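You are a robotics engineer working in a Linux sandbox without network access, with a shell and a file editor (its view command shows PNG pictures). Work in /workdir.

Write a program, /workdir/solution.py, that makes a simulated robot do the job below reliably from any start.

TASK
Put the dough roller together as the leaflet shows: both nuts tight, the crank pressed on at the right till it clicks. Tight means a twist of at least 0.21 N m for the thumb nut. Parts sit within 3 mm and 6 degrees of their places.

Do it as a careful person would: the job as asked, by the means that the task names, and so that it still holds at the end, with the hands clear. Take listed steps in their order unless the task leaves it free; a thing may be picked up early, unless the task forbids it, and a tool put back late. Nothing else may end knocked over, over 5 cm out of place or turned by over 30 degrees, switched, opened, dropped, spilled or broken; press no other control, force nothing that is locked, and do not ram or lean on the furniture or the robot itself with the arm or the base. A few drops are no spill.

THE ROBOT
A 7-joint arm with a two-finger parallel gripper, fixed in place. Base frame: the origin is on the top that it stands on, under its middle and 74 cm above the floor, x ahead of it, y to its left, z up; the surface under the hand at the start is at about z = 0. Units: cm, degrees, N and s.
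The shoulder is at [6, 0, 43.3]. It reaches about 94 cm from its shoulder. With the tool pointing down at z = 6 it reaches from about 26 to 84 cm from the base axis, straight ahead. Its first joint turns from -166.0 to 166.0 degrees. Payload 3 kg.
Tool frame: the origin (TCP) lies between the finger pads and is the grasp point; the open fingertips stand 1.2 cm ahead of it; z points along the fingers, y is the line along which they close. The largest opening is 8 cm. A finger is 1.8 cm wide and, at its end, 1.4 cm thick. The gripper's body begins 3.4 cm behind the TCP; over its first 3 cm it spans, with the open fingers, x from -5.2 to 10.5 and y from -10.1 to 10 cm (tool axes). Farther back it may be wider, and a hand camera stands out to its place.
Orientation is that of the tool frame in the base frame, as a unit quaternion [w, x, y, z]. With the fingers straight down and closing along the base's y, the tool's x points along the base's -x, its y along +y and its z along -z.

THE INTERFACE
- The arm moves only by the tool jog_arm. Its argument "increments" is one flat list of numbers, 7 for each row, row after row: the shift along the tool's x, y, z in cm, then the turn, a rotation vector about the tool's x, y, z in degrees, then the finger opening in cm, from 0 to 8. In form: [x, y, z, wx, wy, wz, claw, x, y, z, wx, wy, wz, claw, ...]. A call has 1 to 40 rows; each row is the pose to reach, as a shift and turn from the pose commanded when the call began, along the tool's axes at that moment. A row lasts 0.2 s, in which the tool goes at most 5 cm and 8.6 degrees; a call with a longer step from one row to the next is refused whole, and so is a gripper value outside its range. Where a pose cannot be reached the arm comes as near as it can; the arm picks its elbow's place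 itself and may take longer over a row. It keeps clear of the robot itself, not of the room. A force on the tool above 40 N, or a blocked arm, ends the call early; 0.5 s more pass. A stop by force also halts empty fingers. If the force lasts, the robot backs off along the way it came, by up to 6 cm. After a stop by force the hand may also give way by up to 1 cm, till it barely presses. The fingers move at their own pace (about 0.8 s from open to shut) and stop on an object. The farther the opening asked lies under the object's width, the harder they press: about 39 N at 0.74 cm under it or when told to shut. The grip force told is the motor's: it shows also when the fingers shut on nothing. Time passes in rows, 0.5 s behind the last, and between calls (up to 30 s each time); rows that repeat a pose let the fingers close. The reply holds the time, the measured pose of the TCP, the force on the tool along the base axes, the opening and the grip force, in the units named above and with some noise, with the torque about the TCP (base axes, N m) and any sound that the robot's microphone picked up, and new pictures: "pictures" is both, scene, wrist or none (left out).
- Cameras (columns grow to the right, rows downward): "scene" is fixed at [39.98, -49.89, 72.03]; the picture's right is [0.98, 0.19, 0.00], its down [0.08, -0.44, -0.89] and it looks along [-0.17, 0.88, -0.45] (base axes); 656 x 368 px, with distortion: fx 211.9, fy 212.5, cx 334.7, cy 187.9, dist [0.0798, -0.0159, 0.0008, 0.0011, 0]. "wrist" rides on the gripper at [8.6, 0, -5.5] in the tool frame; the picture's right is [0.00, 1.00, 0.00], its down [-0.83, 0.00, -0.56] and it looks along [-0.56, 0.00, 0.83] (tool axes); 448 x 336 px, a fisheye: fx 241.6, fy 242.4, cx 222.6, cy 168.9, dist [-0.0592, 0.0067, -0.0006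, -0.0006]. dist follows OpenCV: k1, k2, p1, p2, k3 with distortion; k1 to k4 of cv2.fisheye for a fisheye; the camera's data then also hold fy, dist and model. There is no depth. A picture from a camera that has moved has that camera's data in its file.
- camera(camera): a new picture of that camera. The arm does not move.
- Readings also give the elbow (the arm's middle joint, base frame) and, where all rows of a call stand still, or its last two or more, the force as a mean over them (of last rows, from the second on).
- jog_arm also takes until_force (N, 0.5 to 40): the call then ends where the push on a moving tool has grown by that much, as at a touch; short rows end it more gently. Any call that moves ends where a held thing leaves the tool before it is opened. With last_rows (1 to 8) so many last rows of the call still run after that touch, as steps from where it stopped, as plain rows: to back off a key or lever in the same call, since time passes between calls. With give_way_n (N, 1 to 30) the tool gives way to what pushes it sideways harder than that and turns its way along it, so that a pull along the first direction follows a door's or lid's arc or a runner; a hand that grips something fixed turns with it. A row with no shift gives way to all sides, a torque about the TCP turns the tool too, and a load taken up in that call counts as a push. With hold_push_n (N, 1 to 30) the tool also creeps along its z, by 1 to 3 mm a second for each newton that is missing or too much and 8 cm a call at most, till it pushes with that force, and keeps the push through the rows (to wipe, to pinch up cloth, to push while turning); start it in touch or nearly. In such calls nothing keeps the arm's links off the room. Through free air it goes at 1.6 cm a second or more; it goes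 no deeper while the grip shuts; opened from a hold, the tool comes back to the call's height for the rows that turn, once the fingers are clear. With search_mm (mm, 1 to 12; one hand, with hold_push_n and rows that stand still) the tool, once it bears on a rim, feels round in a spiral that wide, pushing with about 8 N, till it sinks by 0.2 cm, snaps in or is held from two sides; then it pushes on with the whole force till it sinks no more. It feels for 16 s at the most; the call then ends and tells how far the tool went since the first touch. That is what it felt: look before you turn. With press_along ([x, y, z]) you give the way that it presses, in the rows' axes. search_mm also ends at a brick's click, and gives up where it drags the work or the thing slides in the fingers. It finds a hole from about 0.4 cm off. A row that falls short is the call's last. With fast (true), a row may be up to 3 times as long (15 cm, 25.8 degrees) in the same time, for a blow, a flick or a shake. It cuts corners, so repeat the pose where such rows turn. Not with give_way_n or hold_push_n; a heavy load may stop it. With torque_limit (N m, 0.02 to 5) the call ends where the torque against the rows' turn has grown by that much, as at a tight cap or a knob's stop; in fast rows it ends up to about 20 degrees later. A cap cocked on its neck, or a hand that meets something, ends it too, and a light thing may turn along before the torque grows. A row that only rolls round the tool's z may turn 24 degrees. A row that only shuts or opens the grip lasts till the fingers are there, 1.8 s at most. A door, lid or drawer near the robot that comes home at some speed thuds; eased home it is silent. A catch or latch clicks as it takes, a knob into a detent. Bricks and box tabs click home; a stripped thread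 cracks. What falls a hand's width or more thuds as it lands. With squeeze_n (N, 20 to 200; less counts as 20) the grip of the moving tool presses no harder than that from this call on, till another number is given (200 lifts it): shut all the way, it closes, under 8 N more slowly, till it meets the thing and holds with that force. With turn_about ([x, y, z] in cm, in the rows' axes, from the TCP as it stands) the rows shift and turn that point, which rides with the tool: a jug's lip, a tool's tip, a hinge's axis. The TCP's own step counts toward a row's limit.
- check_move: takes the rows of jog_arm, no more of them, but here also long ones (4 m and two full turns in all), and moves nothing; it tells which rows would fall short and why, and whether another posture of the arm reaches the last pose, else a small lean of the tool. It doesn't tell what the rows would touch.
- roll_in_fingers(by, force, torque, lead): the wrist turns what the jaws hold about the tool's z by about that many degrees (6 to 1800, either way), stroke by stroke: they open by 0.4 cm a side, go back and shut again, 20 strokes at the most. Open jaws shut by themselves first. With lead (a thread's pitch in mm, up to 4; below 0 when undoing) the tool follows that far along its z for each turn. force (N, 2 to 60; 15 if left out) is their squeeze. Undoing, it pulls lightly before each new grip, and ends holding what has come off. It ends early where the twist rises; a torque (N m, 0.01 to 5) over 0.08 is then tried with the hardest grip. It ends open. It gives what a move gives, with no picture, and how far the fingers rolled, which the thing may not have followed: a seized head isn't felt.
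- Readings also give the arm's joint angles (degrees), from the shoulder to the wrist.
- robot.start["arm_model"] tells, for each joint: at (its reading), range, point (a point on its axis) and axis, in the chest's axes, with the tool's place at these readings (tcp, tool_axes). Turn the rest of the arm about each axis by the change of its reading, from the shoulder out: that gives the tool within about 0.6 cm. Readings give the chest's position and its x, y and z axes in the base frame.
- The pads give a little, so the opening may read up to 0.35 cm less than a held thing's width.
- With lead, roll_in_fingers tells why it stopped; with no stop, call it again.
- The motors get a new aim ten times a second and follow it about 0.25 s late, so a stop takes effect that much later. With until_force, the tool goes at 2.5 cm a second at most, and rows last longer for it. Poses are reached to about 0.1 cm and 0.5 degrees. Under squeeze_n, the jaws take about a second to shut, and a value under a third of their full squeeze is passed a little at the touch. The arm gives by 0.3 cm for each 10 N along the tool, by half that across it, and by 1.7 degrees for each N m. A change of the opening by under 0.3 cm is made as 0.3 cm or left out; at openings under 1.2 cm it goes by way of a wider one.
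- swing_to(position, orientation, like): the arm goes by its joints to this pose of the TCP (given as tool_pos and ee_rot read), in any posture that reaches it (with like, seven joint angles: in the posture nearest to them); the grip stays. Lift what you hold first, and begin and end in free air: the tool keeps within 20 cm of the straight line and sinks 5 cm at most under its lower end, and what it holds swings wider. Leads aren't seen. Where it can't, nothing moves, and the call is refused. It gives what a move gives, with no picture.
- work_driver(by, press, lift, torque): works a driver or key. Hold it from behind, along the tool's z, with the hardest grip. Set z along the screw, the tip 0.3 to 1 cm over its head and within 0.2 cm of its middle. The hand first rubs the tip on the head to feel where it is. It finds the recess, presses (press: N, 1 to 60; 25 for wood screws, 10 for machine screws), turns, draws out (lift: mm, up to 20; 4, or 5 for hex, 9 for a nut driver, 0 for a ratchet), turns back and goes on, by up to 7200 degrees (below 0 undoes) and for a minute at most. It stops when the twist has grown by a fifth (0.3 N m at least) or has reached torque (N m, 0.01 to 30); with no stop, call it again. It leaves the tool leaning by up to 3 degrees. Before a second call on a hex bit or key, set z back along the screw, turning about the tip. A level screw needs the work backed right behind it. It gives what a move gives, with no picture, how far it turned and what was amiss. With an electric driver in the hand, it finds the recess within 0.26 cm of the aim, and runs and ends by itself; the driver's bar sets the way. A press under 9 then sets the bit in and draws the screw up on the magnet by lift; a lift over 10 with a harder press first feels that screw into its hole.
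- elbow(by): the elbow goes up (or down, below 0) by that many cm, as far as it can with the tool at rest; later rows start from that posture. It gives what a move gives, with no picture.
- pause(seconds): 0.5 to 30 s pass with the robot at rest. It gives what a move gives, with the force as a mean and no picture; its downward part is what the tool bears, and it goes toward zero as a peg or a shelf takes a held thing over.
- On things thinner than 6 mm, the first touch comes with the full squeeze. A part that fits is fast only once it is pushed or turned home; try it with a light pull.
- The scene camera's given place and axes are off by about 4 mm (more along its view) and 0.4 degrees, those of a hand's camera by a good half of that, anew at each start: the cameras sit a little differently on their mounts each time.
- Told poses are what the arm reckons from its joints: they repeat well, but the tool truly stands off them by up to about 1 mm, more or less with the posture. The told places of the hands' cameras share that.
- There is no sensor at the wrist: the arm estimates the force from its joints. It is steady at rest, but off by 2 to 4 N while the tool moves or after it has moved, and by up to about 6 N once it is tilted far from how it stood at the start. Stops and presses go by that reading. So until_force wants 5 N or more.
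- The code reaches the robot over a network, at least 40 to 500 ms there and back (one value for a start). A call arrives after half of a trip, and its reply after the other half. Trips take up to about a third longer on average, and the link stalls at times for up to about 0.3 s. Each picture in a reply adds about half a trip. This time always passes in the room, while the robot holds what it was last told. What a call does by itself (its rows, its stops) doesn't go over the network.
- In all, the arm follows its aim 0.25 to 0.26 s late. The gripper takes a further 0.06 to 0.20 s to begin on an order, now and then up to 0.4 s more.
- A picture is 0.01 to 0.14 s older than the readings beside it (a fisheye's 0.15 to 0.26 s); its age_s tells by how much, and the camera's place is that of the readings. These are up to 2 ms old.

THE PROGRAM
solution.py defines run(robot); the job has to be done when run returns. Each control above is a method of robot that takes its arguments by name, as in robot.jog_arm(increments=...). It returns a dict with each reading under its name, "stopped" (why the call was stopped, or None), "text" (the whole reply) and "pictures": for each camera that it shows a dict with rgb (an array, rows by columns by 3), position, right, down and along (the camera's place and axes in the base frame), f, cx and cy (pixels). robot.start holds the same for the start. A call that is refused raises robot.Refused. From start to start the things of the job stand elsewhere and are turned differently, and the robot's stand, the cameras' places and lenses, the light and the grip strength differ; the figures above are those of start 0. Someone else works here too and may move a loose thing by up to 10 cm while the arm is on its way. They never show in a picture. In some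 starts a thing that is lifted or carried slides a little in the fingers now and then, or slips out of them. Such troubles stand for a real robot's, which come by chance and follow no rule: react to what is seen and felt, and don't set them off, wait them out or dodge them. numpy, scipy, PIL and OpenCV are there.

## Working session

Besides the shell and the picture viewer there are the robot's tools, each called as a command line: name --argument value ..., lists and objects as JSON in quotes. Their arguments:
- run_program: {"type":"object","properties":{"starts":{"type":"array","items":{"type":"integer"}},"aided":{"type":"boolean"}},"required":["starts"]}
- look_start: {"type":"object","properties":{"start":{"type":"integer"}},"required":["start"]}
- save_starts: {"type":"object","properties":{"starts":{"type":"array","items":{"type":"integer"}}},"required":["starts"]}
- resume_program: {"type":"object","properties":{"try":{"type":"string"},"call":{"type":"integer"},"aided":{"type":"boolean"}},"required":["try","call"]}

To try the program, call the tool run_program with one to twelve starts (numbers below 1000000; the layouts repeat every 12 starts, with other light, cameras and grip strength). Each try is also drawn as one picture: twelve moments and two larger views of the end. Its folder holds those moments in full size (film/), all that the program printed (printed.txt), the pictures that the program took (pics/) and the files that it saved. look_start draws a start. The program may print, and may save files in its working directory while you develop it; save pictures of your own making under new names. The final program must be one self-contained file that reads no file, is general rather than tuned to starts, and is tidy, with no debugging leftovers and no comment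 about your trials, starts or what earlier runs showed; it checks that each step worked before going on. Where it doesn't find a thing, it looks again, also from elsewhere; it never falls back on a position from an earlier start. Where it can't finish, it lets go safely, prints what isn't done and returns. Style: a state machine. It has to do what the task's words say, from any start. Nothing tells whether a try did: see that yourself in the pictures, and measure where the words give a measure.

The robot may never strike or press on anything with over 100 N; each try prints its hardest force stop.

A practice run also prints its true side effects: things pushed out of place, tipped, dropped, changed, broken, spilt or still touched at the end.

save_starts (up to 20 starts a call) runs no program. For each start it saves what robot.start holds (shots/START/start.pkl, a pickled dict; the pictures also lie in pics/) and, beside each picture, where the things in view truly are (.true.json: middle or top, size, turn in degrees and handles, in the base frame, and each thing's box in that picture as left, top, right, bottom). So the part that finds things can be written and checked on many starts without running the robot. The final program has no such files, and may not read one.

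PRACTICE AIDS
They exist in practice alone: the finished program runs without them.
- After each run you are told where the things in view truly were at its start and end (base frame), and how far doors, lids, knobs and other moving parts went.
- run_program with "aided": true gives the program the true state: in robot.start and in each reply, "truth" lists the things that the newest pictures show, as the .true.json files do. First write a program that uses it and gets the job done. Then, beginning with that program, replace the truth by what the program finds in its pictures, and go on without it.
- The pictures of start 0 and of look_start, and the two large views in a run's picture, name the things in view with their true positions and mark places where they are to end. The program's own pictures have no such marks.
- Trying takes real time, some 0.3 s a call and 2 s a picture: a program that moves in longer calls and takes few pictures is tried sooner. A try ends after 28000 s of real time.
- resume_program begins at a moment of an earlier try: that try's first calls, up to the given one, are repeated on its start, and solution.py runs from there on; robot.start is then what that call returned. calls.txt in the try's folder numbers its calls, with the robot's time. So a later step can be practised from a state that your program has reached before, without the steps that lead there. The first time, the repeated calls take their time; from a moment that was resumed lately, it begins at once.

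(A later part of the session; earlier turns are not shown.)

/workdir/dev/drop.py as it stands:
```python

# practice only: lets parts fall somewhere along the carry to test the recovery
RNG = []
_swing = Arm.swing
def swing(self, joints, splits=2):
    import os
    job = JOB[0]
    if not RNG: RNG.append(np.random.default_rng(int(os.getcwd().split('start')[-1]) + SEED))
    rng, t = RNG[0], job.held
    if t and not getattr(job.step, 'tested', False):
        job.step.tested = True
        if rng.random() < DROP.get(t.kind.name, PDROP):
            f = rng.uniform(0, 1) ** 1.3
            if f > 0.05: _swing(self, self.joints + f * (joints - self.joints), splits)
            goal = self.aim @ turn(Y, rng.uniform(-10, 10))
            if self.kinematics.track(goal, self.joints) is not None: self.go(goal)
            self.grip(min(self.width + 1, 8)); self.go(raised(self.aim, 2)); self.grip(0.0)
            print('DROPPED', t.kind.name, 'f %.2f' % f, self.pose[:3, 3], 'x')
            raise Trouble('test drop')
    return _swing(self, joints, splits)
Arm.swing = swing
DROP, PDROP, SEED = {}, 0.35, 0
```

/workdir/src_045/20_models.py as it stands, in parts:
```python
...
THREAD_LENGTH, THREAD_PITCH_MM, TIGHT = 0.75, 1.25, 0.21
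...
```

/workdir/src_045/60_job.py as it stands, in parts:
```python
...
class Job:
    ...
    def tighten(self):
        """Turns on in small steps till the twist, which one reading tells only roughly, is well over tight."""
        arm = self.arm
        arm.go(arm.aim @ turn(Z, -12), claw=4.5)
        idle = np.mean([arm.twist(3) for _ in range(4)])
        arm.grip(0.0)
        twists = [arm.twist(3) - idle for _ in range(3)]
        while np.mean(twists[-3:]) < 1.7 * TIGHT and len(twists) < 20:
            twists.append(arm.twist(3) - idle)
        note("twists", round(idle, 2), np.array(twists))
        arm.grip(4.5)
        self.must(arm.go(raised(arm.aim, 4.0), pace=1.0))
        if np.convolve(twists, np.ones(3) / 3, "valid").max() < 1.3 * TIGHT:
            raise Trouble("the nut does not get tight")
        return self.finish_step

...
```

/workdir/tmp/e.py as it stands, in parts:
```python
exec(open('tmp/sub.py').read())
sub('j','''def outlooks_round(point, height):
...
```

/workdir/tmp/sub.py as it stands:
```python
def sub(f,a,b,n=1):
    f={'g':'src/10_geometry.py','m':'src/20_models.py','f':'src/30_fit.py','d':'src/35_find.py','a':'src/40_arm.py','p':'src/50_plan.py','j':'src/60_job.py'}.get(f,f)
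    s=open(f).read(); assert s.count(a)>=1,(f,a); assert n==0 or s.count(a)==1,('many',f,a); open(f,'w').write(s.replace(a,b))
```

View /workdir/runs/045_start68/film.png

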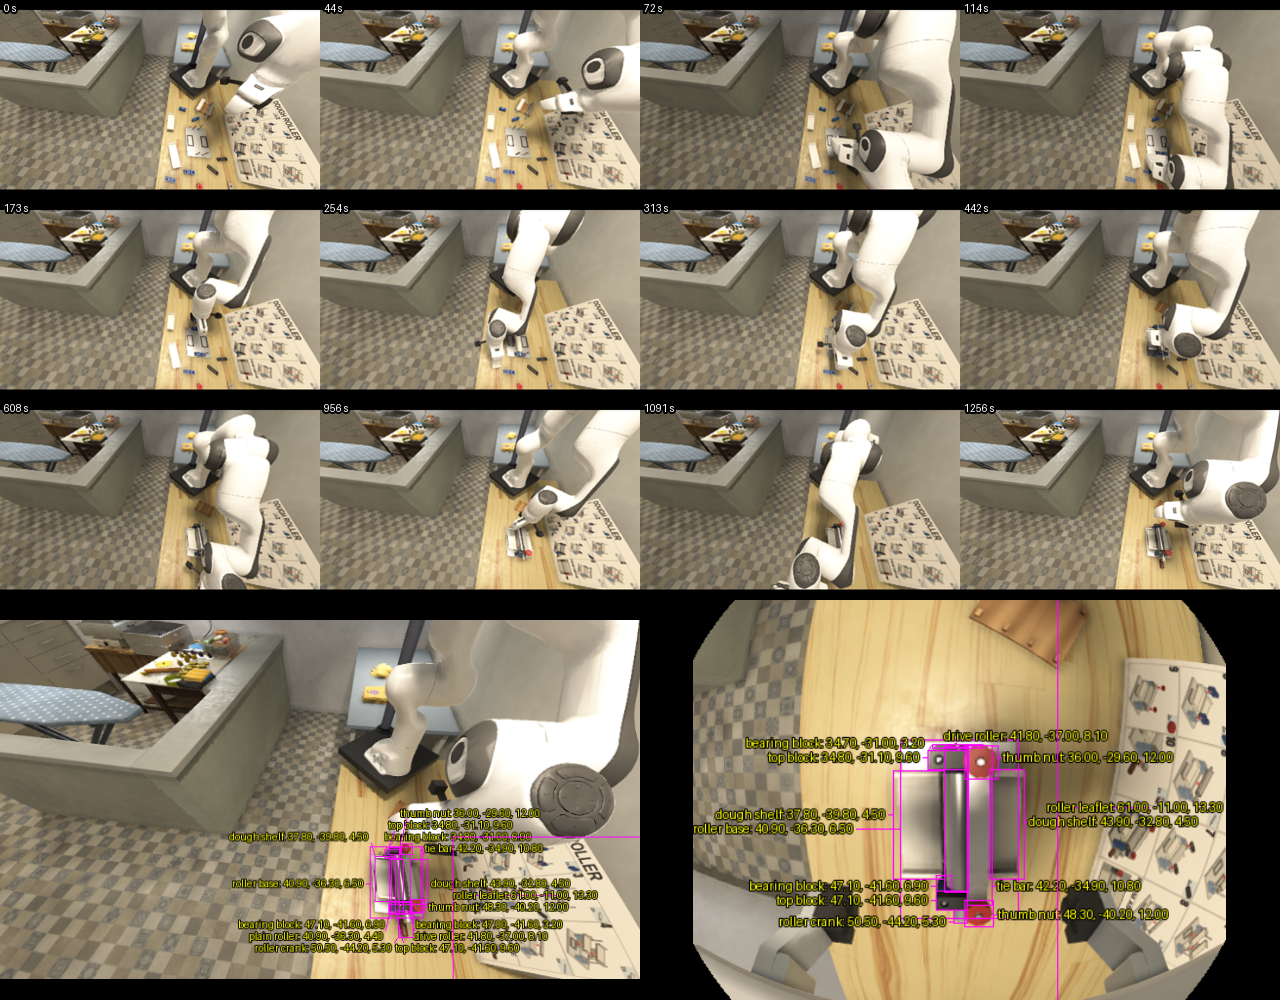

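```bash
cd /workdir && grep -h twists runs/045_start6[468]/log.txt; python - <<'E'
exec(open('tmp/sub.py').read())
sub('j','while np.mean(twists[-3:]) < 1.7 * TIGHT','while np.mean(twists[-3:]) < 2 * TIGHT')
E
sed -i 's/^DROP, PDROP, SEED = .*/DROP, PDROP, SEED = {}, 0.15, 0/' dev/drop.py; sh build.sh dev/aid.py dev/drop.py; cat src/35_find.py
```

```text
    twists 0.23 [-0.01  0.11  0.24  0.17  0.11 -0.02  0.22  0.43  0.38  0.6 ]
    twists 0.13 [0.49 0.48 0.37]
    twists 0.05 [0.2  0.32 0.42 0.23 0.54]
    twists -0.08 [0.39 0.5  0.28]
    twists 0.11 [0.33 0.29 0.29 0.38 0.34 0.43]
    twists -0.06 [0.64 0.59 0.69]


# ---------------------------------------------------------------- finding things by their colours

ALIKE = np.eye(len(PALETTE), dtype=bool) | (SHINY[:, None] & SHINY)


def tones(view):
    """Lightness, blueness and redness of each pixel."""
    return np.log(view.smooth + 12) @ OPPONENT.T


def table_hue(views):
    """Blueness and redness of the table, which is the large yellow part of these views."""
    hues = np.vstack([tones(view)[40:-80:3, 60:-60:3, 1:].reshape(-1, 2) for view in views])
    hue = np.percentile(hues[:, 0], 15), 0
    for _ in range(4):
        hue = np.median(hues[np.abs(hues[:, 0] - hue[0]) < 0.1], 0)
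    return hue


def tint(view, hue):
    """Gives a view its tints: how well each pixel fits each colour of the palette, from 0 to 1."""
    light, blue, red = np.moveaxis(tones(view) - np.float32([0, *hue]), -1, 0)
    wood = ramp(blue, 0.25, 0.12) * ramp(red, 0.2, 0.08) + 1e-3
    light = light - cv2.GaussianBlur(light * wood, (0, 0), 16) / cv2.GaussianBlur(wood, (0, 0), 16)
    is_blue, is_red = ramp(blue, 0.48, 0.66), ramp(red, 0.35, 0.55)
    dark = ramp(light, -0.4, -0.75) * ramp(red, 0.15, 0.05) * (1 - is_blue)
    grey = ramp(blue, 0.1, 0.26) * (1 - is_blue)
    view.tints = np.float32(np.dstack([wood * (1 - dark), is_blue, is_red, dark, grey * ramp(light, -0.55, -0.05),
                                       grey * (1 - 0.6 * dark), ramp(red, 0.04, 0.18) * (1 - is_red)]))
    return view


class Chart:
    """What some views show of a square of the table, level by level, besides the known bodies."""

    def __init__(self, views, known, centre, radius, pitch):
        self.pitch, self.views, self.levels = pitch, views, {}
        marks = np.arange(-radius, radius, pitch)
        self.cells = (grid(marks, marks) + centre[:2]).reshape(len(marks), len(marks), 2)
        self.behind = []
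        for view in views:
            height, width = view.rgb.shape[:2]
            rays = view.rays(grid(np.arange(1, height, 3), np.arange(1, width, 3))[:, ::-1])
            depth, colour = cast(known, view.eye, rays, 0.15)
            depth[np.isfinite(cast(view.hand, view.eye, rays, 0.25)[0])] = 0
            self.behind.append([a.reshape(-1, len(range(1, width, 3))) for a in (depth, colour)])

    def level(self, z, colour):
        """The share of the views that show this colour at each cell, this high over the table."""
        if (z, colour) not in self.levels:
            points = np.dstack([self.cells, np.full(self.cells.shape[:2], z)])
            total, count = 0.03, 0.1
            for view, (depth, known) in zip(self.views, self.behind):
                pixels = view.project(points)
                at = tuple(np.clip(pixels[..., 1 - i] // 3, 0, depth.shape[i] - 1).astype(int) for i in (0, 1))
                seen = view.shows(pixels) & (np.linalg.norm(points - view.eye, axis=-1) < depth[at] + 0.3)
                seen &= ~(ALIKE[colour, known[at]] & np.isfinite(depth[at]))
                total, count = total + seen * sample(view.tints[..., colour].copy(), pixels), count + seen
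            self.levels[z, colour] = np.float32(total / count)
        return self.levels[z, colour]

    def stencils(self, shape, rest):
        """For each level and colour: weights over the top of a resting shape, and negative ones round it."""
        size = int((np.linalg.norm(apply(rest, shape.centre)[:2]) + shape.radius) / self.pitch) + 5
        marks = np.arange(-size, size + 1) * self.pitch
        rays = unit(np.c_[grid(marks, marks), np.full(len(marks) ** 2, -1000.0)])
        depth, colour = (a.reshape(len(marks), -1) for a in cast([(shape, rest)], 1000 * Z, rays))
        top = 1000 + depth * rays[:, 2].reshape(depth.shape)
        away, nearest = ndimage.distance_transform_edt(np.isinf(depth), return_indices=True)
        inside, ring = away == 0, (away > 1.5) & (away < 3.5)
        weight = inside / inside.sum() - ring / ring.sum()
        top, colour = np.rint(top[tuple(nearest)] / (2 * self.pitch)) * 2 * self.pitch, colour[tuple(nearest)]
        for z, c in set(zip(top.ravel(), colour.ravel())):
            stencil = np.float32(weight * (top == z) * (colour == c))
            if np.abs(stencil).sum() > 0.03:
                yield self.level(z, c), stencil

    def candidates(self, shape, rest, count):
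        """The scores and poses at which a resting shape fits the colours best."""
        stencils = list(self.stencils(shape, rest))
        size = len(stencils[0][1])
        best, yaws = np.full(self.cells.shape[:2], -np.inf), np.zeros(self.cells.shape[:2])
        for yaw in steps(0, 360, np.degrees(1.6 * self.pitch / shape.radius))[:-1]:
            turned = cv2.getRotationMatrix2D((size // 2, size // 2), yaw, 1.0)
            score = sum(cv2.filter2D(level, -1, cv2.warpAffine(stencil, turned, (size, size)),
                                     borderType=cv2.BORDER_REPLICATE) for level, stencil in stencils)
            yaws[score > best] = yaw
            best = np.maximum(best, score)
        for _ in range(count):
            at = np.unravel_index(best.argmax(), best.shape)
            yield best[at], shift(*self.cells[at]) @ turn(Z, yaws[at]) @ rest
            best[np.linalg.norm(self.cells - self.cells[at], axis=-1) < max(2.0, shape.radius / 3)] = -np.inf


def outline_match(shape, T, views, others):
    """How well the colours on both sides of a posed shape's outline are those that it should part (0 to 1)."""
    matches = []
    for edges in edges_of([(shape, T)], views, others, np.eye(4), 1):
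        before, after = (sample(edges.view.tints, edges.pixels + side * edges.normals) for side in (-2, 2))
        rows = np.flatnonzero(~ALIKE[edges.before, edges.after])
        matches.append(((after - before)[rows, edges.after[rows]] + (before - after)[rows, edges.before[rows]]) / 2)
    matches = np.concatenate(matches)
    return matches.sum() / (len(matches) + 10)


def right_way_round(kind, T, views, others):
    """Of a pose and its half turn, the one at which the views show what tells the kind's ends apart."""
    poses = [T, T @ HALF_TURN]
    support = [refine([(kind.telltale, P)], views, others + [(kind.shape, P)], P, [0.05] * 6).support for P in poses]
    note("telltale", kind.name, np.array(support))
    return poses[int(np.argmax(support))]


def has_room(kind, T, things):
    """Whether a thing in this pose is clear of the things, and not under the leaflet, whose foot looks like a part."""
    cores = apply(T, [solid.centre for solid in kind.shape.solids])
    solid = [t for t in things if t.kind is not LEAFLET]
    roof = cast([t.body for t in things if t.kind is LEAFLET], cores[0] * (1, 1, 0), Z[None], 1.0)[0][0]
    return (Room(solid).gap(kind.shape, [T], 0.1) > -0.35 and not (kind.pinches and 3 < roof < np.inf)
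            and all(t.kind.shape.distance(apply(inverse(t.pose), cores)).min() > -0.1 for t in solid))


def find(kind, rests, count, views, known, centre, radius):
    """Up to count things of a kind that lie round a centre, besides the known things. The surest comes first."""
    shape, bodies = kind.shape, [t.body for t in known]
    pitch = 0.4 if shape.radius < 12 else 0.055 * shape.radius
    angle = np.degrees(1.6 * pitch / shape.radius)
    chart, ranked = Chart(views, bodies, centre, radius, pitch), []
    for score, T in (c for rest in rests for c in chart.candidates(shape, rest, count + 2) if c[0] > kind.doubt):
        scene = [(shape, T)], views, bodies, shift(*apply(T, shape.centre))
        first = search(*scene, {0: (1.5 * pitch, pitch / 4), 1: (1.5 * pitch, pitch / 4), 5: (angle, angle / 4)})
        fit = refine(*scene, [pitch, pitch, 0, 0, 0, angle / 2], first)
        match = outline_match(shape, fit.move @ T, views, bodies)
        rank = score + match + fit.support
        if match > 0.2 and (rank > 1.3 or not kind.pinches):
            ranked.append((rank, fit.move @ T))
    found = []
    for rank, T in sorted(ranked, key=lambda entry: -entry[0]):
        if len(found) < count and has_room(kind, T, known + found):
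            found.append(Thing(kind, right_way_round(kind, T, views, bodies) if kind.telltale else T))
            note("found", kind.name, "%.2f" % rank, found[-1].middle, "yaw %.0f" % heading(T[:, 0]), T[2, :3])
    return found


def tumbles(shape, chart, bodies, table, count):
    """The poses, turned in any way, in which a shape best fills what the chart shows and lies on something."""
    points, normals, colours = shape.skin(0.17 * shape.radius ** 0.8)
    shown, index = np.unique(colours, return_inverse=True)
    heights, origin = np.arange(-1.2, 15, chart.pitch), np.r_[chart.cells[0, 0], -1.2]
    volume = np.stack([np.dstack([chart.level(z, colour) for z in heights]) for colour in shown]) ** 2
    volume *= ramp(np.apply_along_axis(table.depth, 2, chart.cells), -5, -1)[..., None] * (heights > -0.3)
    voxels = grid(chart.cells[:, 0, 0], chart.cells[0, :, 1], heights)
    room = voxels[:, 2].copy()
    for other, T in bodies:
        near = np.linalg.norm(voxels - apply(T, other.centre), axis=1) < other.radius + 3
        room[near] = np.minimum(room[near], other.distance(apply(inverse(T), voxels[near])))
    room = room.reshape(volume.shape[1:])
    probes = np.float32(np.vstack([points - 0.15 * normals, points + 0.7 * normals]) - shape.centre)

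    def score(turns, middles):
        cells = (np.float32(turns.as_matrix() / chart.pitch) @ probes.T
                 + np.float32((middles - origin) / chart.pitch + 0.5)[..., None]).astype(np.int32)
        inner, outer = (tuple(np.clip(half[:, i], 0, room.shape[i] - 1) for i in range(3))
                        for half in np.split(cells, 2, axis=2))
        filled = np.where(room[outer] > 0.2, volume[(index, *outer)], 0.2)
        return ((volume[(index, *inner)] - 0.7 * filled).mean(1)
                - 0.15 * np.maximum(np.abs(room[inner].min(1) - 0.1) - 0.2, 0) - 0.015 * np.abs(middles[:, 2]))

    rng = np.random.default_rng(0)
    likely = (ndimage.gaussian_filter(volume.max(0), 1.5) ** 3.0 * (room > 0) * (room < 0.7 * shape.radius)).ravel()
    likely = likely.astype(float) + 1e-9
    cells = np.unravel_index(rng.choice(len(likely), 6000, p=likely / likely.sum()), volume.shape[1:])
    turns, middles = Rotation.random(6000, rng), origin + chart.pitch * np.transpose(cells)
    scores = score(turns, middles)
    for spread in np.geomspace(1.0, 0.08, 45):
        keep = np.argsort(-scores)[:int(150 + 900 * spread)]
        turns, middles, scores = turns[keep], middles[keep], scores[keep]
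        for _ in range(2):
            trial = (Rotation.from_rotvec(rng.normal(0, spread / shape.radius, middles.shape)) * turns,
                     middles + rng.normal(0, 0.6 * spread, middles.shape))
            new = score(*trial)
            better = new > scores
            if better.any():
                turns[better], middles[better], scores[better] = trial[0][better], trial[1][better], new[better]
    poses = []
    for k in np.argsort(-scores):
        T = frame(*turns[k].as_matrix().T, middles[k]) @ shift(*-shape.centre)
        if len(poses) < count and all(shape.distance(apply(inverse(P) @ T, points)).max() > 0.8 for P in poses):
            poses.append(T)
    return poses


def find_tumbled(kind, views, known, table, centre, guess=None):
    """The pose of a part near a centre that may lie on or against something; guess, unless one fits clearly better."""
    shape, bodies, room = kind.shape, [t.body for t in known], Room(known)

    def fitted(T, play):
        fit = refine([(shape, T)], views, bodies, shift(*apply(T, shape.centre)), [play] * 3 + [20 * play] * 3,
                     widths=(3.0, 2.0, 1.2, 0.8) if play > 0.1 else (1.2, 0.8))
        T = fit.move @ T
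        match, height = outline_match(shape, T, views, bodies), apply(T, kind.skin)[:, 2].min()
        lies = -0.4 < height and min(room.gap(shape, [T], 1), height) < 0.4 and has_room(kind, T, known)
        note("tumbled", "match %.2f sup %.2f merit %.2f ev %.1f" % (match, fit.support, fit.merit, fit.evidence), lies, apply(T, shape.centre), T[2, :3])
        return (match + fit.support + fit.merit) * (lies and match > 0.2), fit.evidence, T

    poses = tumbles(shape, Chart(views, bodies, centre, 18, 0.4), bodies, table, 6)
    rank, _, pose = max((fitted(T, 0.4) for T in poses), key=lambda entry: entry[0])
    if rank < (1.15 if guess is None else max(1.06 * fitted(guess, 0.0)[0], 1.0)):
        if guess is None:
            return None
        pose = guess
    flips = [pose @ shift(*shape.centre) @ T @ shift(*-shape.centre)
             for T in (np.eye(4), UPSIDE_DOWN, HALF_TURN, UPSIDE_DOWN @ HALF_TURN)]
    fits = [fitted(T, 0.02) for T in flips]
    pose = kind.levelled(flips[max(range(4), key=lambda k: fits[k][1] if fits[k][0] or not k else -np.inf)])
    return kind.settled(pose) if room.gap(shape, [pose], 0.5) >= 0.5 else pose
```

run_program --starts '[70,71,72,73,74,75,76,77,78,79,80,81]'

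```text
start 70: the program ran to its end; ended at 801 s after 342 calls; force stops 0; side effects: none; picture: runs/046_start70/film.png
truly, at the start (base frame, cm): roller base middle [40.9, -32.6, 6.5], turned -45.0 degrees; bearing block middle [22.3, -30.2, 1.9], turned -63.0 degrees; bearing block middle [18.1, -21.6, 1.9], turned -44.0 degrees; bearing block middle [50.8, -53.1, 1.9], turned -40.0 degrees; bearing block middle [54.7, -55.2, 1.9], turned -55.0 degrees; plain roller middle [23.5, -12.1, 2.3], turned 30.0 degrees; drive roller middle [31.1, -8.8, 2.3], turned -150.0 degrees; dough shelf middle [20.6, -40.3, 3.1], turned -36.0 degrees; top block middle [56.0, -37.1, 0.8], turned -42.0 degrees; dough shelf middle [34.5, -50.4, 3.1], turned -76.0 degrees; top block middle [51.0, -45.7, 0.8], turned -43.0 degrees; tie bar middle [69.2, -45.0, 0.4], turned -57.0 degrees; thumb nut middle [64.3, -51.2, 0.8], turned -40.0 degrees; thumb nut middle [59.3, -64.4, 0.8], turned -84.0 degrees; roller crank middle [47.1, -63.4, 1.1], turned 54.0 degrees
truly, at the end (base frame, cm): roller base middle [40.9, -32.6, 6.5], turned -45.0 degrees; bearing block middle [35.1, -26.9, 3.3], turned 136.0 degrees; bearing block middle [46.6, -38.4, 3.3], turned -45.0 degrees; bearing block middle [35.1, -26.9, 7.0], turned 137.0 degrees; bearing block middle [46.6, -38.3, 7.0], turned 135.0 degrees; plain roller middle [40.9, -32.7, 4.4], turned 45.0 degrees; drive roller middle [35.7, -19.8, 3.0], turned 10.0 degrees; dough shelf middle [44.6, -29.8, 5.6], turned 135.0 degrees; top block middle [56.0, -37.1, 0.8], turned -42.0 degrees; dough shelf middle [37.5, -35.9, 4.5], turned -45.0 degrees; top block middle [51.0, -45.7, 0.8], turned -43.0 degrees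; tie bar middle [69.2, -45.0, 0.4], turned -57.0 degrees; thumb nut middle [64.3, -51.2, 0.8], turned -40.0 degrees; thumb nut middle [59.3, -64.4, 0.8], turned -84.0 degrees; roller crank middle [47.1, -63.4, 1.1], turned 54.0 degrees; roller leaflet middle [61.6, -13.9, 13.3], turned -43.0 degrees
Trouble in 'carry': test drop
Trouble in 'choose': no drive roller is found
Trouble in 'choose': no drive roller is in reach
Trouble in 'choose': no drive roller is in reach
Trouble in 'choose': no drive roller is in reach
Trouble in 'choose': no drive roller is in reach
Trouble in 'choose': no drive roller is in reach
Trouble in 'choose': no drive roller is in reach
Trouble in 'choose': no drive roller is in reach
Not done: drive roller, right top block, left top block, tie bar, right thumb nut, left thumb nut, crank

start 71: the program ran to its end; ended at 814 s after 397 calls; force stops 0; side effects: none; picture: runs/046_start71/film.png
truly, at the start (base frame, cm): roller base middle [51.8, 2.2, 6.5], turned 9.0 degrees; bearing block middle [38.3, -3.7, 1.9], turned 4.0 degrees; bearing block middle [32.4, -7.4, 1.9], turned -28.0 degrees; bearing block middle [68.1, -0.1, 1.9], turned 13.0 degrees; bearing block middle [74.7, -0.4, 1.9], turned 32.0 degrees; plain roller middle [28.4, 7.3, 2.3], turned 93.0 degrees; drive roller middle [29.0, 15.6, 2.3], turned -87.0 degrees; dough shelf middle [43.7, -13.8, 3.1], turned -29.0 degrees; top block middle [70.8, 8.5, 0.8], turned -25.0 degrees; dough shelf middle [69.7, -11.5, 3.1], turned -5.0 degrees; top block middle [81.3, -1.0, 0.8], turned 33.0 degrees; tie bar middle [85.1, 17.7, 0.4], turned -15.0 degrees; thumb nut middle [82.4, 8.1, 0.8], turned 35.0 degrees; thumb nut middle [88.8, -2.0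, 0.8], turned -25.0 degrees; roller crank middle [85.2, -11.5, 1.1], turned 97.0 degrees; roller leaflet middle [49.9, 32.2, 13.3], turned 2.0 degrees
truly, at the end (base frame, cm): roller base middle [51.8, 2.2, 6.5], turned 9.0 degrees; bearing block middle [59.9, 3.4, 7.0], turned 9.0 degrees; bearing block middle [59.8, 3.5, 3.3], turned 9.0 degrees; bearing block middle [43.8, 1.0, 7.0], turned 9.0 degrees; bearing block middle [43.9, 1.0, 3.3], turned 9.0 degrees; plain roller middle [51.9, 2.3, 4.4], turned 99.0 degrees; drive roller middle [46.8, 21.2, 1.7], turned 92.0 degrees; dough shelf middle [50.9, 8.6, 3.9], turned 9.0 degrees; top block middle [70.8, 8.5, 0.8], turned -25.0 degrees; dough shelf middle [52.6, -2.4, 4.5], turned -171.0 degrees; top block middle [81.9, -1.5, 0.8], turned 27.0 degrees; tie bar middle [85.1, 17.7, 0.4], turned -15.0 degrees; thumb nut middle [82.5, 8.1, 0.8], turned 33.0 degrees; thumb nut middle [88.8, -2.0, 0.8], turned -25.0 degrees; roller crank middle [85.2, -11.5, 1.1], turned 97.0 degrees; roller leaflet middle [49.9, 32.6, 13.3], turned 2.0 degrees
Trouble in 'carry': test drop
Trouble in 'carry': test drop
Trouble in 'choose': no drive roller is in reach
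Trouble in 'choose': no drive roller is in reach
Trouble in 'choose': no drive roller is in reach
Trouble in 'choose': no drive roller is in reach
Trouble in 'choose': no drive roller is in reach
Trouble in 'choose': no drive roller is in reach
Trouble in 'choose': no drive roller is in reach
Trouble in 'search': stopped in row 6: the force on the tool changed by as much as was asked; the commanded pose now lies on the row's line, as far along as the tool got
Not done: drive roller, right top block, left top block, tie bar, right thumb nut, left thumb nut, crank

start 72: the program ran to its end; ended at 1487 s after 509 calls; force stops 0; side effects: none; picture: runs/046_start72/film.png
truly, at the start (base frame, cm): roller base middle [47.9, 14.9, 6.5], turned -3.0 degrees; bearing block middle [27.1, 5.9, 1.9], turned 10.0 degrees; bearing block middle [19.7, -0.2, 1.9], turned 22.0 degrees; bearing block middle [60.8, 7.8, 1.9], turned 12.0 degrees; bearing block middle [67.8, 9.7, 1.9], turned -18.0 degrees; plain roller middle [22.0, 17.3, 2.3], turned 72.0 degrees; drive roller middle [25.5, 24.8, 2.3], turned -108.0 degrees; dough shelf middle [40.0, -6.1, 3.1], turned 0.0 degrees; top block middle [62.3, 16.7, 0.8], turned -10.0 degrees; dough shelf middle [55.9, -2.5, 3.1], turned -13.0 degrees; top block middle [69.0, 17.3, 0.8], turned -22.0 degrees; tie bar middle [72.3, 25.9, 0.4], turned 18.0 degrees; thumb nut middle [83.2, 11.9, 0.8], turned -1.0 degrees; thumb nut middle [76.5, 12.7, 0.8], turned 16.0 degrees; roller crank middle [73.0, -4.5, 1.1], turned 115.0 degrees; roller leaflet middle [43.2, 43.5, 13.3], turned 4.0 degrees
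truly, at the end (base frame, cm): roller base middle [47.9, 14.9, 6.5], turned -3.0 degrees; bearing block middle [39.8, 15.2, 3.2], turned -2.0 degrees; bearing block middle [56.0, 14.5, 6.9], turned -3.0 degrees; bearing block middle [39.9, 15.3, 6.9], turned -3.0 degrees; bearing block middle [56.0, 14.6, 3.2], turned 176.0 degrees; plain roller middle [48.0, 14.9, 4.4], turned 88.0 degrees; drive roller middle [48.9, 14.9, 8.1], turned -93.0 degrees; dough shelf middle [48.1, 19.6, 4.5], turned -3.0 degrees; top block middle [39.9, 15.3, 9.6], turned -3.0 degrees; dough shelf middle [47.7, 10.2, 4.5], turned -3.0 degrees; top block middle [56.0, 14.6, 9.6], turned 177.0 degrees; tie bar middle [48.0, 16.8, 10.8], turned -3.0 degrees; thumb nut middle [39.9, 17.2, 12.0], turned 146.0 degrees; thumb nut middle [56.1, 16.4, 12.0], turned 54.0 degrees; roller crank middle [60.2, 14.3, 5.3], turned -97.0 degrees; roller leaflet middle [43.2, 43.5, 13.3], turned 4.0 degrees
Trouble in 'carry': test drop
Trouble in 'carry': test drop
The dough roller is put together: both nuts are tight and the crank has clicked on.

start 73: the program ran to its end; ended at 1595 s after 629 calls; force stops 0; side effects: none; picture: runs/046_start73/film.png
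truly, at the start (base frame, cm): roller base middle [40.4, -38.3, 6.5], turned -49.0 degrees; bearing block middle [20.3, -31.1, 1.9], turned -24.0 degrees; bearing block middle [20.6, -22.6, 1.9], turned -79.0 degrees; bearing block middle [50.4, -51.6, 1.9], turned -34.0 degrees; bearing block middle [43.1, -63.7, 1.9], turned -52.0 degrees; plain roller middle [29.8, -18.7, 2.3], turned 50.0 degrees; drive roller middle [35.8, -13.0, 2.3], turned -130.0 degrees; dough shelf middle [24.7, -46.2, 3.1], turned -40.0 degrees; top block middle [60.6, -39.3, 0.8], turned -49.0 degrees; dough shelf middle [34.7, -57.3, 3.1], turned -47.0 degrees; top block middle [52.3, -60.3, 0.8], turned -54.0 degrees; tie bar middle [70.5, -51.2, 0.4], turned -43.0 degrees; thumb nut middle [59.4, -61.2, 0.8], turned -74.0 degrees; thumb nut middle [69.9, -43.3, 0.8], turned -41.0 degrees; roller crank middle [49.7, -70.2, 1.1], turned 29.0 degrees; roller leaflet middle [66.0, -17.7, 13.3], turned -49.0 degrees
truly, at the end (base frame, cm): roller base middle [40.4, -38.3, 6.5], turned -49.0 degrees; bearing block middle [35.1, -32.2, 3.2], turned -49.0 degrees; bearing block middle [35.1, -32.1, 6.9], turned 131.0 degrees; bearing block middle [45.7, -44.5, 3.2], turned -49.0 degrees; bearing block middle [45.7, -44.5, 6.9], turned 131.0 degrees; plain roller middle [40.5, -38.3, 4.4], turned 41.0 degrees; drive roller middle [41.1, -39.1, 8.1], turned -140.0 degrees; dough shelf middle [44.0, -35.3, 4.5], turned 132.0 degrees; top block middle [47.2, -46.9, 0.8], turned 131.0 degrees; dough shelf middle [36.8, -41.4, 4.5], turned 129.0 degrees; top block middle [45.7, -44.5, 9.6], turned 130.0 degrees; tie bar middle [70.5, -51.2, 0.4], turned -43.0 degrees; thumb nut middle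 [59.4, -61.2, 0.8], turned -74.0 degrees; thumb nut middle [69.9, -43.3, 0.8], turned -41.0 degrees; roller crank middle [49.7, -70.2, 1.1], turned 29.0 degrees; roller rest middle [32.4, -15.5, 0.8], turned -40.0 degrees
Trouble in 'carry': test drop
Trouble in 'choose': no bearing block is found
Trouble in 'carry': test drop
Trouble in 'insert': the left top block does not go in
Trouble in 'insert': the left top block does not go in
Trouble in 'insert': the left top block does not go in
Trouble in 'carry': the held thing left the tool; the commanded pose is now the measured one
Trouble in 'choose': no top block is in reach
Trouble in 'choose': no top block is in reach
Trouble in 'choose': no top block is in reach
Trouble in 'choose': no top block is in reach
Trouble in 'choose': no top block is in reach
Not done: left top block, tie bar, right thumb nut, left thumb nut, crank

start 74: the program ran to its end; ended at 1339 s after 477 calls; force stops 0; side effects: none; picture: runs/046_start74/film.png
truly, at the start (base frame, cm): roller base middle [41.3, -34.6, 6.5], turned -65.0 degrees; bearing block middle [27.8, -27.3, 1.9], turned -32.0 degrees; bearing block middle [20.0, -21.4, 1.9], turned -74.0 degrees; bearing block middle [48.1, -53.5, 1.9], turned -17.0 degrees; bearing block middle [55.4, -57.8, 1.9], turned -48.0 degrees; plain roller middle [24.7, -11.1, 2.3], turned 31.0 degrees; drive roller middle [32.3, -7.7, 2.3], turned -149.0 degrees; dough shelf middle [18.8, -41.7, 3.1], turned -50.0 degrees; top block middle [59.4, -41.2, 0.8], turned -76.0 degrees; dough shelf middle [38.2, -55.8, 3.1], turned -59.0 degrees; top block middle [56.2, -48.6, 0.8], turned -60.0 degrees; tie bar middle [71.4, -49.9, 0.4], turned -49.0 degrees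; thumb nut middle [62.8, -61.3, 0.8], turned -37.0 degrees; thumb nut middle [63.7, -53.8, 0.8], turned -71.0 degrees; roller crank middle [46.3, -66.6, 1.1], turned 45.0 degrees; roller rest middle [28.2, -9.0, 0.8], turned -59.0 degrees
truly, at the end (base frame, cm): roller base middle [41.3, -34.6, 6.5], turned -65.0 degrees; bearing block middle [44.8, -42.0, 3.2], turned -65.0 degrees; bearing block middle [37.9, -27.2, 6.9], turned -65.0 degrees; bearing block middle [44.7, -42.0, 6.9], turned -65.0 degrees; plain roller middle [41.3, -34.6, 4.4], turned 25.0 degrees; drive roller middle [41.8, -35.4, 8.1], turned -155.0 degrees; dough shelf middle [45.6, -32.7, 4.5], turned 115.0 degrees; top block middle [37.9, -27.2, 9.6], turned -65.0 degrees; dough shelf middle [37.0, -36.6, 4.5], turned 114.0 degrees; top block middle [44.8, -42.0, 9.6], turned 115.0 degrees; tie bar middle [43.0, -33.8, 10.8], turned 115.0 degrees; thumb nut middle [39.7, -26.5, 12.0], turned -152.0 degrees; thumb nut middle [46.4, -41.2, 12.0], turned -118.0 degrees; roller crank middle [46.6, -45.7, 5.3], turned 25.0 degrees; roller leaflet middle [66.3, -25.2, 13.3], turned -47.0 degrees; roller rest middle [28.2, -9.0, 0.8], turned -59.0 degrees
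Trouble in 'carry': test drop
Trouble in 'carry': test drop
The dough roller is put together: both nuts are tight and the crank has clicked on.

start 75: the program ran to its end; ended at 1611 s after 551 calls; force stops 0; side effects: none; picture: runs/046_start75/film.png
truly, at the start (base frame, cm): roller base middle [40.9, -34.1, 6.5], turned -22.0 degrees; bearing block middle [23.7, -28.2, 1.9], turned -35.0 degrees; bearing block middle [16.0, -27.5, 1.9], turned -16.0 degrees; bearing block middle [48.8, -49.5, 1.9], turned -31.0 degrees; bearing block middle [49.4, -56.2, 1.9], turned -40.0 degrees; plain roller middle [21.5, -13.0, 2.3], turned 38.0 degrees; drive roller middle [28.5, -8.8, 2.3], turned -142.0 degrees; dough shelf middle [20.8, -43.2, 3.1], turned -49.0 degrees; top block middle [58.4, -40.2, 0.8], turned -65.0 degrees; dough shelf middle [37.5, -57.9, 3.1], turned -34.0 degrees; top block middle [56.8, -50.6, 0.8], turned -42.0 degrees; tie bar middle [73.9, -46.3, 0.4], turned -44.0 degrees; thumb nut middle [65.4, -51.6, 0.8], turned -60.0 degrees; thumb nut middle [62.6, -60.7, 0.8], turned -79.0 degrees; roller crank middle [54.2, -65.9, 1.1], turned 52.0 degrees; roller leaflet middle [60.5, -13.0, 13.3], turned -49.0 degrees
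truly, at the end (base frame, cm): roller base middle [40.9, -34.1, 6.5], turned -22.0 degrees; bearing block middle [48.4, -37.2, 6.9], turned -22.0 degrees; bearing block middle [33.4, -31.1, 6.9], turned -22.0 degrees; bearing block middle [33.4, -31.1, 3.2], turned -22.0 degrees; bearing block middle [48.5, -37.2, 3.2], turned -22.0 degrees; plain roller middle [41.0, -34.1, 4.4], turned 68.0 degrees; drive roller middle [41.8, -34.5, 8.1], turned -112.0 degrees; dough shelf middle [42.6, -29.7, 4.5], turned 158.0 degrees; top block middle [33.4, -31.1, 9.6], turned 158.0 degrees; dough shelf middle [39.1, -38.5, 4.5], turned -22.0 degrees; top block middle [48.4, -37.2, 9.6], turned -23.0 degrees; tie bar middle [41.5, -32.4, 10.8], turned 158.0 degrees; thumb nut middle [49.1, -35.4, 12.0], turned -99.0 degrees; thumb nut middle [34.1, -29.3, 12.0], turned 28.0 degrees; roller crank middle [52.3, -38.8, 5.3], turned -113.0 degrees; roller leaflet middle [60.5, -13.0, 13.3], turned -49.0 degrees
Trouble in 'carry': the held thing left the tool; the commanded pose is now the measured one
Trouble in 'carry': test drop
Trouble in 'carry': test drop
The dough roller is put together: both nuts are tight and the crank has clicked on.

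start 76: the program ran to its end; ended at 1838 s after 646 calls; force stops 0; side effects: none; picture: runs/046_start76/film.png
truly, at the start (base frame, cm): roller base middle [42.6, -35.9, 6.5], turned -60.0 degrees; bearing block middle [30.3, -27.2, 1.9], turned -63.0 degrees; bearing block middle [17.1, -32.1, 1.9], turned -33.0 degrees; bearing block middle [44.3, -57.5, 1.9], turned -26.0 degrees; bearing block middle [49.0, -50.5, 1.9], turned -62.0 degrees; plain roller middle [26.2, -11.0, 2.3], turned 52.0 degrees; drive roller middle [32.0, -5.1, 2.3], turned -128.0 degrees; dough shelf middle [22.9, -44.5, 3.1], turned -45.0 degrees; top block middle [59.4, -45.4, 0.8], turned -74.0 degrees; dough shelf middle [34.8, -53.2, 3.1], turned -47.0 degrees; top block middle [61.9, -56.4, 0.8], turned -49.0 degrees; tie bar middle [63.6, -35.4, 0.4], turned -43.0 degrees; thumb nut middle [57.3, -64.6, 0.8], turned -39.0 degrees; thumb nut middle [66.9, -47.8, 0.8], turned -41.0 degrees; roller crank middle [48.3, -67.4, 1.1], turned 48.0 degrees; roller leaflet middle [61.4, -10.0, 13.3], turned -43.0 degrees
truly, at the end (base frame, cm): roller base middle [42.6, -35.9, 6.5], turned -60.0 degrees; bearing block middle [46.7, -42.8, 3.2], turned -60.0 degrees; bearing block middle [38.6, -28.8, 3.2], turned 120.0 degrees; bearing block middle [46.7, -42.9, 6.9], turned 120.0 degrees; bearing block middle [38.5, -28.8, 6.9], turned -60.0 degrees; plain roller middle [42.6, -35.7, 4.4], turned 30.0 degrees; drive roller middle [43.2, -36.7, 8.1], turned -150.0 degrees; dough shelf middle [46.7, -33.6, 4.5], turned -60.0 degrees; top block middle [46.7, -42.9, 9.6], turned 120.0 degrees; dough shelf middle [38.6, -38.2, 4.5], turned -60.0 degrees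; top block middle [38.6, -28.9, 9.6], turned 120.0 degrees; tie bar middle [44.3, -35.0, 10.8], turned -60.0 degrees; thumb nut middle [48.3, -41.9, 12.0], turned 68.0 degrees; thumb nut middle [40.2, -27.9, 12.0], turned 109.0 degrees; roller crank middle [49.1, -46.4, 5.3], turned 30.0 degrees; roller leaflet middle [61.4, -10.0, 13.3], turned -43.0 degrees
Trouble in 'carry': test drop
Trouble in 'carry': test drop
Trouble in 'grasp': stopped in row 11: the held thing left the tool; the commanded pose is now the measured one
Trouble in 'carry': stopped in row 5: the held thing left the tool; the commanded pose is now the measured one
Trouble in 'carry': test drop
The dough roller is put together: both nuts are tight and the crank has clicked on.

start 77: the program ran to its end; ended at 872 s after 425 calls; force stops 0; side effects: none; picture: runs/046_start77/film.png
truly, at the start (base frame, cm): roller base middle [52.8, 3.6, 6.5], turned 28.0 degrees; bearing block middle [36.2, -4.3, 1.9], turned -22.0 degrees; bearing block middle [29.8, -6.9, 1.9], turned 28.0 degrees; bearing block middle [70.9, -1.9, 1.9], turned -14.0 degrees; bearing block middle [77.9, -0.2, 1.9], turned 14.0 degrees; plain roller middle [24.1, 6.2, 2.3], turned 80.0 degrees; drive roller middle [26.5, 14.1, 2.3], turned -100.0 degrees; dough shelf middle [42.3, -14.1, 3.1], turned -6.0 degrees; top block middle [73.3, 6.9, 0.8], turned 8.0 degrees; dough shelf middle [65.6, -16.1, 3.1], turned 2.0 degrees; top block middle [78.4, 7.7, 0.8], turned 13.0 degrees; tie bar middle [77.5, 13.9, 0.4], turned 3.0 degrees; thumb nut middle [90.1, 0.8, 0.8], turned -6.0 degrees; thumb nut middle [84.3, -4.9, 0.8], turned 3.0 degrees; roller crank middle [85.4, -13.4, 1.1], turned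 102.0 degrees; roller leaflet middle [59.8, 33.9, 13.3], turned 7.0 degrees
truly, at the end (base frame, cm): roller base middle [52.8, 3.6, 6.5], turned 28.0 degrees; bearing block middle [60.0, 7.5, 6.9], turned -152.0 degrees; bearing block middle [45.7, -0.2, 6.9], turned 28.0 degrees; bearing block middle [45.7, -0.2, 3.2], turned -152.0 degrees; plain roller middle [52.9, 3.8, 4.4], turned 118.0 degrees; drive roller middle [53.8, 4.2, 8.1], turned -62.0 degrees; dough shelf middle [55.0, -0.5, 4.5], turned -151.0 degrees; top block middle [59.9, 7.5, 9.6], turned -153.0 degrees; dough shelf middle [50.6, 7.8, 4.5], turned 28.0 degrees; top block middle [45.7, -0.2, 9.6], turned 29.0 degrees; tie bar middle [69.9, 9.0, 4.9], turned 1.0 degrees; thumb nut middle [90.1, 0.8, 0.8], turned -6.0 degrees; thumb nut middle [84.3, -4.9, 0.8], turned 3.0 degrees; roller crank middle [85.4, -13.4, 1.1], turned 102.0 degrees; roller leaflet middle [60.0, 34.0, 13.3], turned 7.0 degrees; roller rest middle [23.8, 6.2, 0.8], turned -20.0 degrees
Trouble in 'carry': test drop
Trouble in 'carry': test drop
Trouble in 'choose': no tie bar is in reach
Trouble in 'choose': no tie bar is in reach
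Trouble in 'choose': no tie bar is in reach
Trouble in 'choose': no tie bar is in reach
Trouble in 'choose': no tie bar is in reach
Trouble in 'choose': no tie bar is in reach
Trouble in 'choose': no tie bar is in reach
Trouble in 'choose': no tie bar is in reach
Not done: tie bar, right thumb nut, left thumb nut, crank

start 78: the program ran to its end; ended at 1119 s after 370 calls; force stops 0; side effects: none; picture: runs/046_start78/film.png
truly, at the start (base frame, cm): roller base middle [41.7, -32.6, 6.5], turned -44.0 degrees; bearing block middle [24.9, -26.9, 1.9], turned -42.0 degrees; bearing block middle [16.7, -20.4, 1.9], turned -48.0 degrees; bearing block middle [43.5, -50.0, 1.9], turned -37.0 degrees; bearing block middle [52.7, -53.2, 1.9], turned -65.0 degrees; plain roller middle [25.3, -11.2, 2.3], turned 33.0 degrees; drive roller middle [32.7, -7.6, 2.3], turned -147.0 degrees; dough shelf middle [20.2, -37.2, 3.1], turned -27.0 degrees; top block middle [49.3, -44.8, 0.8], turned -63.0 degrees; dough shelf middle [31.0, -48.7, 3.1], turned -50.0 degrees; top block middle [59.0, -53.7, 0.8], turned -56.0 degrees; tie bar middle [65.3, -45.9, 0.4], turned -45.0 degrees; thumb nut middle [51.8, -66.4, 0.8], turned -42.0 degrees; thumb nut middle [54.9, -62.1, 0.8], turned -32.0 degrees; roller crank middle [43.7, -60.2, 1.1], turned 84.0 degrees
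truly, at the end (base frame, cm): roller base middle [41.7, -32.6, 6.5], turned -44.0 degrees; bearing block middle [35.9, -26.9, 6.9], turned -44.0 degrees; bearing block middle [47.5, -38.2, 3.2], turned -45.0 degrees; bearing block middle [47.6, -38.2, 6.9], turned -44.0 degrees; bearing block middle [35.9, -26.9, 3.2], turned -44.0 degrees; plain roller middle [41.8, -32.6, 4.4], turned 46.0 degrees; drive roller middle [42.5, -33.2, 8.1], turned -134.0 degrees; dough shelf middle [38.5, -36.0, 4.5], turned 136.0 degrees; top block middle [35.9, -27.0, 9.6], turned -44.0 degrees; dough shelf middle [45.1, -29.2, 4.5], turned 136.0 degrees; top block middle [47.6, -38.2, 9.6], turned -44.0 degrees; tie bar middle [43.1, -31.3, 10.8], turned 136.0 degrees; thumb nut middle [37.2, -25.6, 12.0], turned 42.0 degrees; thumb nut middle [48.8, -36.9, 12.0], turned -37.0 degrees; roller crank middle [50.7, -41.0, 5.3], turned 46.0 degrees; roller leaflet middle [69.3, -22.9, 13.3], turned -33.0 degrees
The dough roller is put together: both nuts are tight and the crank has clicked on.

start 79: the program ran to its end; ended at 1669 s after 760 calls; force stops 0; side effects: none; picture: runs/046_start79/film.png
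truly, at the start (base frame, cm): roller base middle [41.2, -33.9, 6.5], turned -44.0 degrees; bearing block middle [25.8, -27.8, 1.9], turned -26.0 degrees; bearing block middle [21.4, -22.5, 1.9], turned -24.0 degrees; bearing block middle [48.5, -55.5, 1.9], turned -22.0 degrees; bearing block middle [50.3, -45.4, 1.9], turned -53.0 degrees; plain roller middle [24.2, -12.4, 2.3], turned 61.0 degrees; drive roller middle [29.0, -5.7, 2.3], turned -119.0 degrees; dough shelf middle [19.6, -37.1, 3.1], turned -51.0 degrees; top block middle [53.7, -48.5, 0.8], turned -49.0 degrees; dough shelf middle [35.8, -48.6, 3.1], turned -34.0 degrees; top block middle [56.1, -39.2, 0.8], turned -55.0 degrees; tie bar middle [69.0, -46.5, 0.4], turned -48.0 degrees; thumb nut middle [57.8, -60.9, 0.8], turned -24.0 degrees; thumb nut middle [58.8, -54.0, 0.8], turned -18.0 degrees; roller crank middle [49.6, -64.7, 1.1], turned 44.0 degrees; roller leaflet middle [65.0, -19.5, 13.3], turned -36.0 degrees
truly, at the end (base frame, cm): roller base middle [41.2, -33.9, 6.5], turned -44.0 degrees; bearing block middle [47.1, -39.6, 3.3], turned -44.0 degrees; bearing block middle [35.4, -28.4, 7.0], turned 138.0 degrees; bearing block middle [47.1, -39.6, 7.0], turned 137.0 degrees; bearing block middle [35.5, -28.3, 3.3], turned 136.0 degrees; plain roller middle [41.3, -34.0, 4.4], turned -134.0 degrees; drive roller middle [43.1, -22.1, 4.3], turned 76.0 degrees; dough shelf middle [37.9, -37.3, 4.5], turned 136.0 degrees; top block middle [53.7, -48.5, 0.8], turned -49.0 degrees; dough shelf middle [46.1, -31.7, 5.7], turned -35.0 degrees; top block middle [56.1, -39.2, 0.8], turned -55.0 degrees; tie bar middle [69.0, -46.5, 0.4], turned -48.0 degrees; thumb nut middle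 [57.8, -60.9, 0.8], turned -24.0 degrees; thumb nut middle [58.8, -54.0, 0.8], turned -18.0 degrees; roller crank middle [49.6, -64.7, 1.1], turned 44.0 degrees; roller leaflet middle [65.2, -19.3, 13.3], turned -37.0 degrees
Trouble in 'carry': test drop
Trouble in 'carry': test drop
Trouble in 'carry': test drop
Trouble in 'carry': test drop
Trouble in 'carry': test drop
Trouble in 'choose': no drive roller is found
Trouble in 'choose': no drive roller is found
Trouble in 'choose': no drive roller is found
Trouble in 'choose': no drive roller is found
Trouble in 'choose': no drive roller is found
Trouble in 'choose': no drive roller is found
Trouble in 'choose': no drive roller is found
Trouble in 'choose': no drive roller is found
Not done: drive roller, right top block, left top block, tie bar, right thumb nut, left thumb nut, crank

start 80: the program ran to its end; ended at 1599 s after 509 calls; force stops 0; side effects: none; picture: runs/046_start80/film.png
truly, at the start (base frame, cm): roller base middle [40.9, -36.3, 6.5], turned -41.0 degrees; bearing block middle [29.3, -24.7, 1.9], turned -16.0 degrees; bearing block middle [16.3, -26.7, 1.9], turned -57.0 degrees; bearing block middle [49.2, -53.2, 1.9], turned -42.0 degrees; bearing block middle [45.1, -64.1, 1.9], turned -47.0 degrees; plain roller middle [22.5, -10.9, 2.3], turned 18.0 degrees; drive roller middle [30.6, -9.3, 2.3], turned -162.0 degrees; dough shelf middle [19.9, -42.8, 3.1], turned -44.0 degrees; top block middle [56.9, -31.6, 0.8], turned -31.0 degrees; dough shelf middle [37.8, -55.0, 3.1], turned -26.0 degrees; top block middle [56.7, -40.9, 0.8], turned -74.0 degrees; tie bar middle [72.7, -44.2, 0.4], turned -42.0 degrees; thumb nut middle [62.3, -62.3, 0.8], turned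 -36.0 degrees; thumb nut middle [56.8, -53.1, 0.8], turned -7.0 degrees; roller crank middle [49.2, -70.3, 1.1], turned 42.0 degrees; roller leaflet middle [61.0, -11.0, 13.3], turned -48.0 degrees
truly, at the end (base frame, cm): roller base middle [40.9, -36.3, 6.5], turned -41.0 degrees; bearing block middle [34.8, -30.9, 3.2], turned 139.0 degrees; bearing block middle [47.1, -41.6, 3.2], turned -41.0 degrees; bearing block middle [47.1, -41.6, 6.9], turned 139.0 degrees; bearing block middle [34.8, -30.9, 6.9], turned -41.0 degrees; plain roller middle [41.0, -36.3, 4.4], turned 49.0 degrees; drive roller middle [41.7, -36.9, 8.1], turned -131.0 degrees; dough shelf middle [37.8, -40.0, 4.5], turned 139.0 degrees; top block middle [47.0, -41.6, 9.6], turned 139.0 degrees; dough shelf middle [44.0, -32.8, 4.5], turned -41.0 degrees; top block middle [34.8, -31.0, 9.6], turned -41.0 degrees; tie bar middle [42.2, -34.9, 10.8], turned 139.0 degrees; thumb nut middle [36.0, -29.6, 12.0], turned 84.0 degrees; thumb nut middle [48.3, -40.1, 12.0], turned -32.0 degrees; roller crank middle [50.4, -44.1, 5.3], turned 49.0 degrees; roller leaflet middle [61.0, -11.0, 13.3], turned -48.0 degrees
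Trouble in 'carry': test drop
Trouble in 'approach': the crank is not where it was
Trouble in 'lay_down': the crank does not lie as it was laid
The dough roller is put together: both nuts are tight and the crank has clicked on.

start 81: the program ran to its end; ended at 1322 s after 406 calls; force stops 0; side effects: none; picture: runs/046_start81/film.png
truly, at the start (base frame, cm): roller base middle [29.1, 40.9, 6.5], turned 72.0 degrees; bearing block middle [21.2, 25.8, 1.9], turned 70.0 degrees; bearing block middle [24.0, 16.4, 1.9], turned 51.0 degrees; bearing block middle [44.6, 49.3, 1.9], turned 44.0 degrees; bearing block middle [49.8, 54.8, 1.9], turned 64.0 degrees; plain roller middle [8.5, 28.0, 2.3], turned 144.0 degrees; drive roller middle [2.4, 33.6, 2.3], turned -36.0 degrees; dough shelf middle [34.4, 20.6, 3.1], turned 48.0 degrees; top block middle [38.8, 58.8, 0.8], turned 67.0 degrees; dough shelf middle [53.0, 40.8, 3.1], turned 61.0 degrees; top block middle [45.7, 62.6, 0.8], turned 39.0 degrees; tie bar middle [44.3, 71.9, 0.4], turned 51.0 degrees; thumb nut middle [59.4, 64.2, 0.8], turned 31.0 degrees; thumb nut middle [53.1, 59.3, 0.8], turned 49.0 degrees; roller crank middle [63.4, 50.1, 1.1], turned 113.0 degrees
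truly, at the end (base frame, cm): roller base middle [29.1, 40.9, 6.5], turned 72.0 degrees; bearing block middle [31.6, 48.7, 6.9], turned 72.0 degrees; bearing block middle [31.6, 48.7, 3.2], turned -108.0 degrees; drive roller middle [29.3, 41.9, 8.1], turned 162.0 degrees; dough shelf middle [24.7, 42.3, 4.5], turned 72.0 degrees; top block middle [31.6, 48.7, 9.6], turned -108.0 degrees; dough shelf middle [33.6, 39.5, 4.5], turned -108.0 degrees; top block middle [26.6, 33.2, 9.6], turned -108.0 degrees; tie bar middle [27.3, 41.5, 10.8], turned -108.0 degrees; thumb nut middle [24.8, 33.8, 12.0], turned 117.0 degrees; thumb nut middle [29.8, 49.2, 12.0], turned -141.0 degrees; roller crank middle [32.6, 52.8, 5.3], turned 162.0 degrees; roller leaflet middle [7.5, 60.8, 13.3], turned 46.0 degrees; roller rest middle [4.8, 30.5, 0.8], turned 56.0 degrees
Trouble in 'carry': test drop
The dough roller is put together: both nuts are tight and the crank has clicked on.
```

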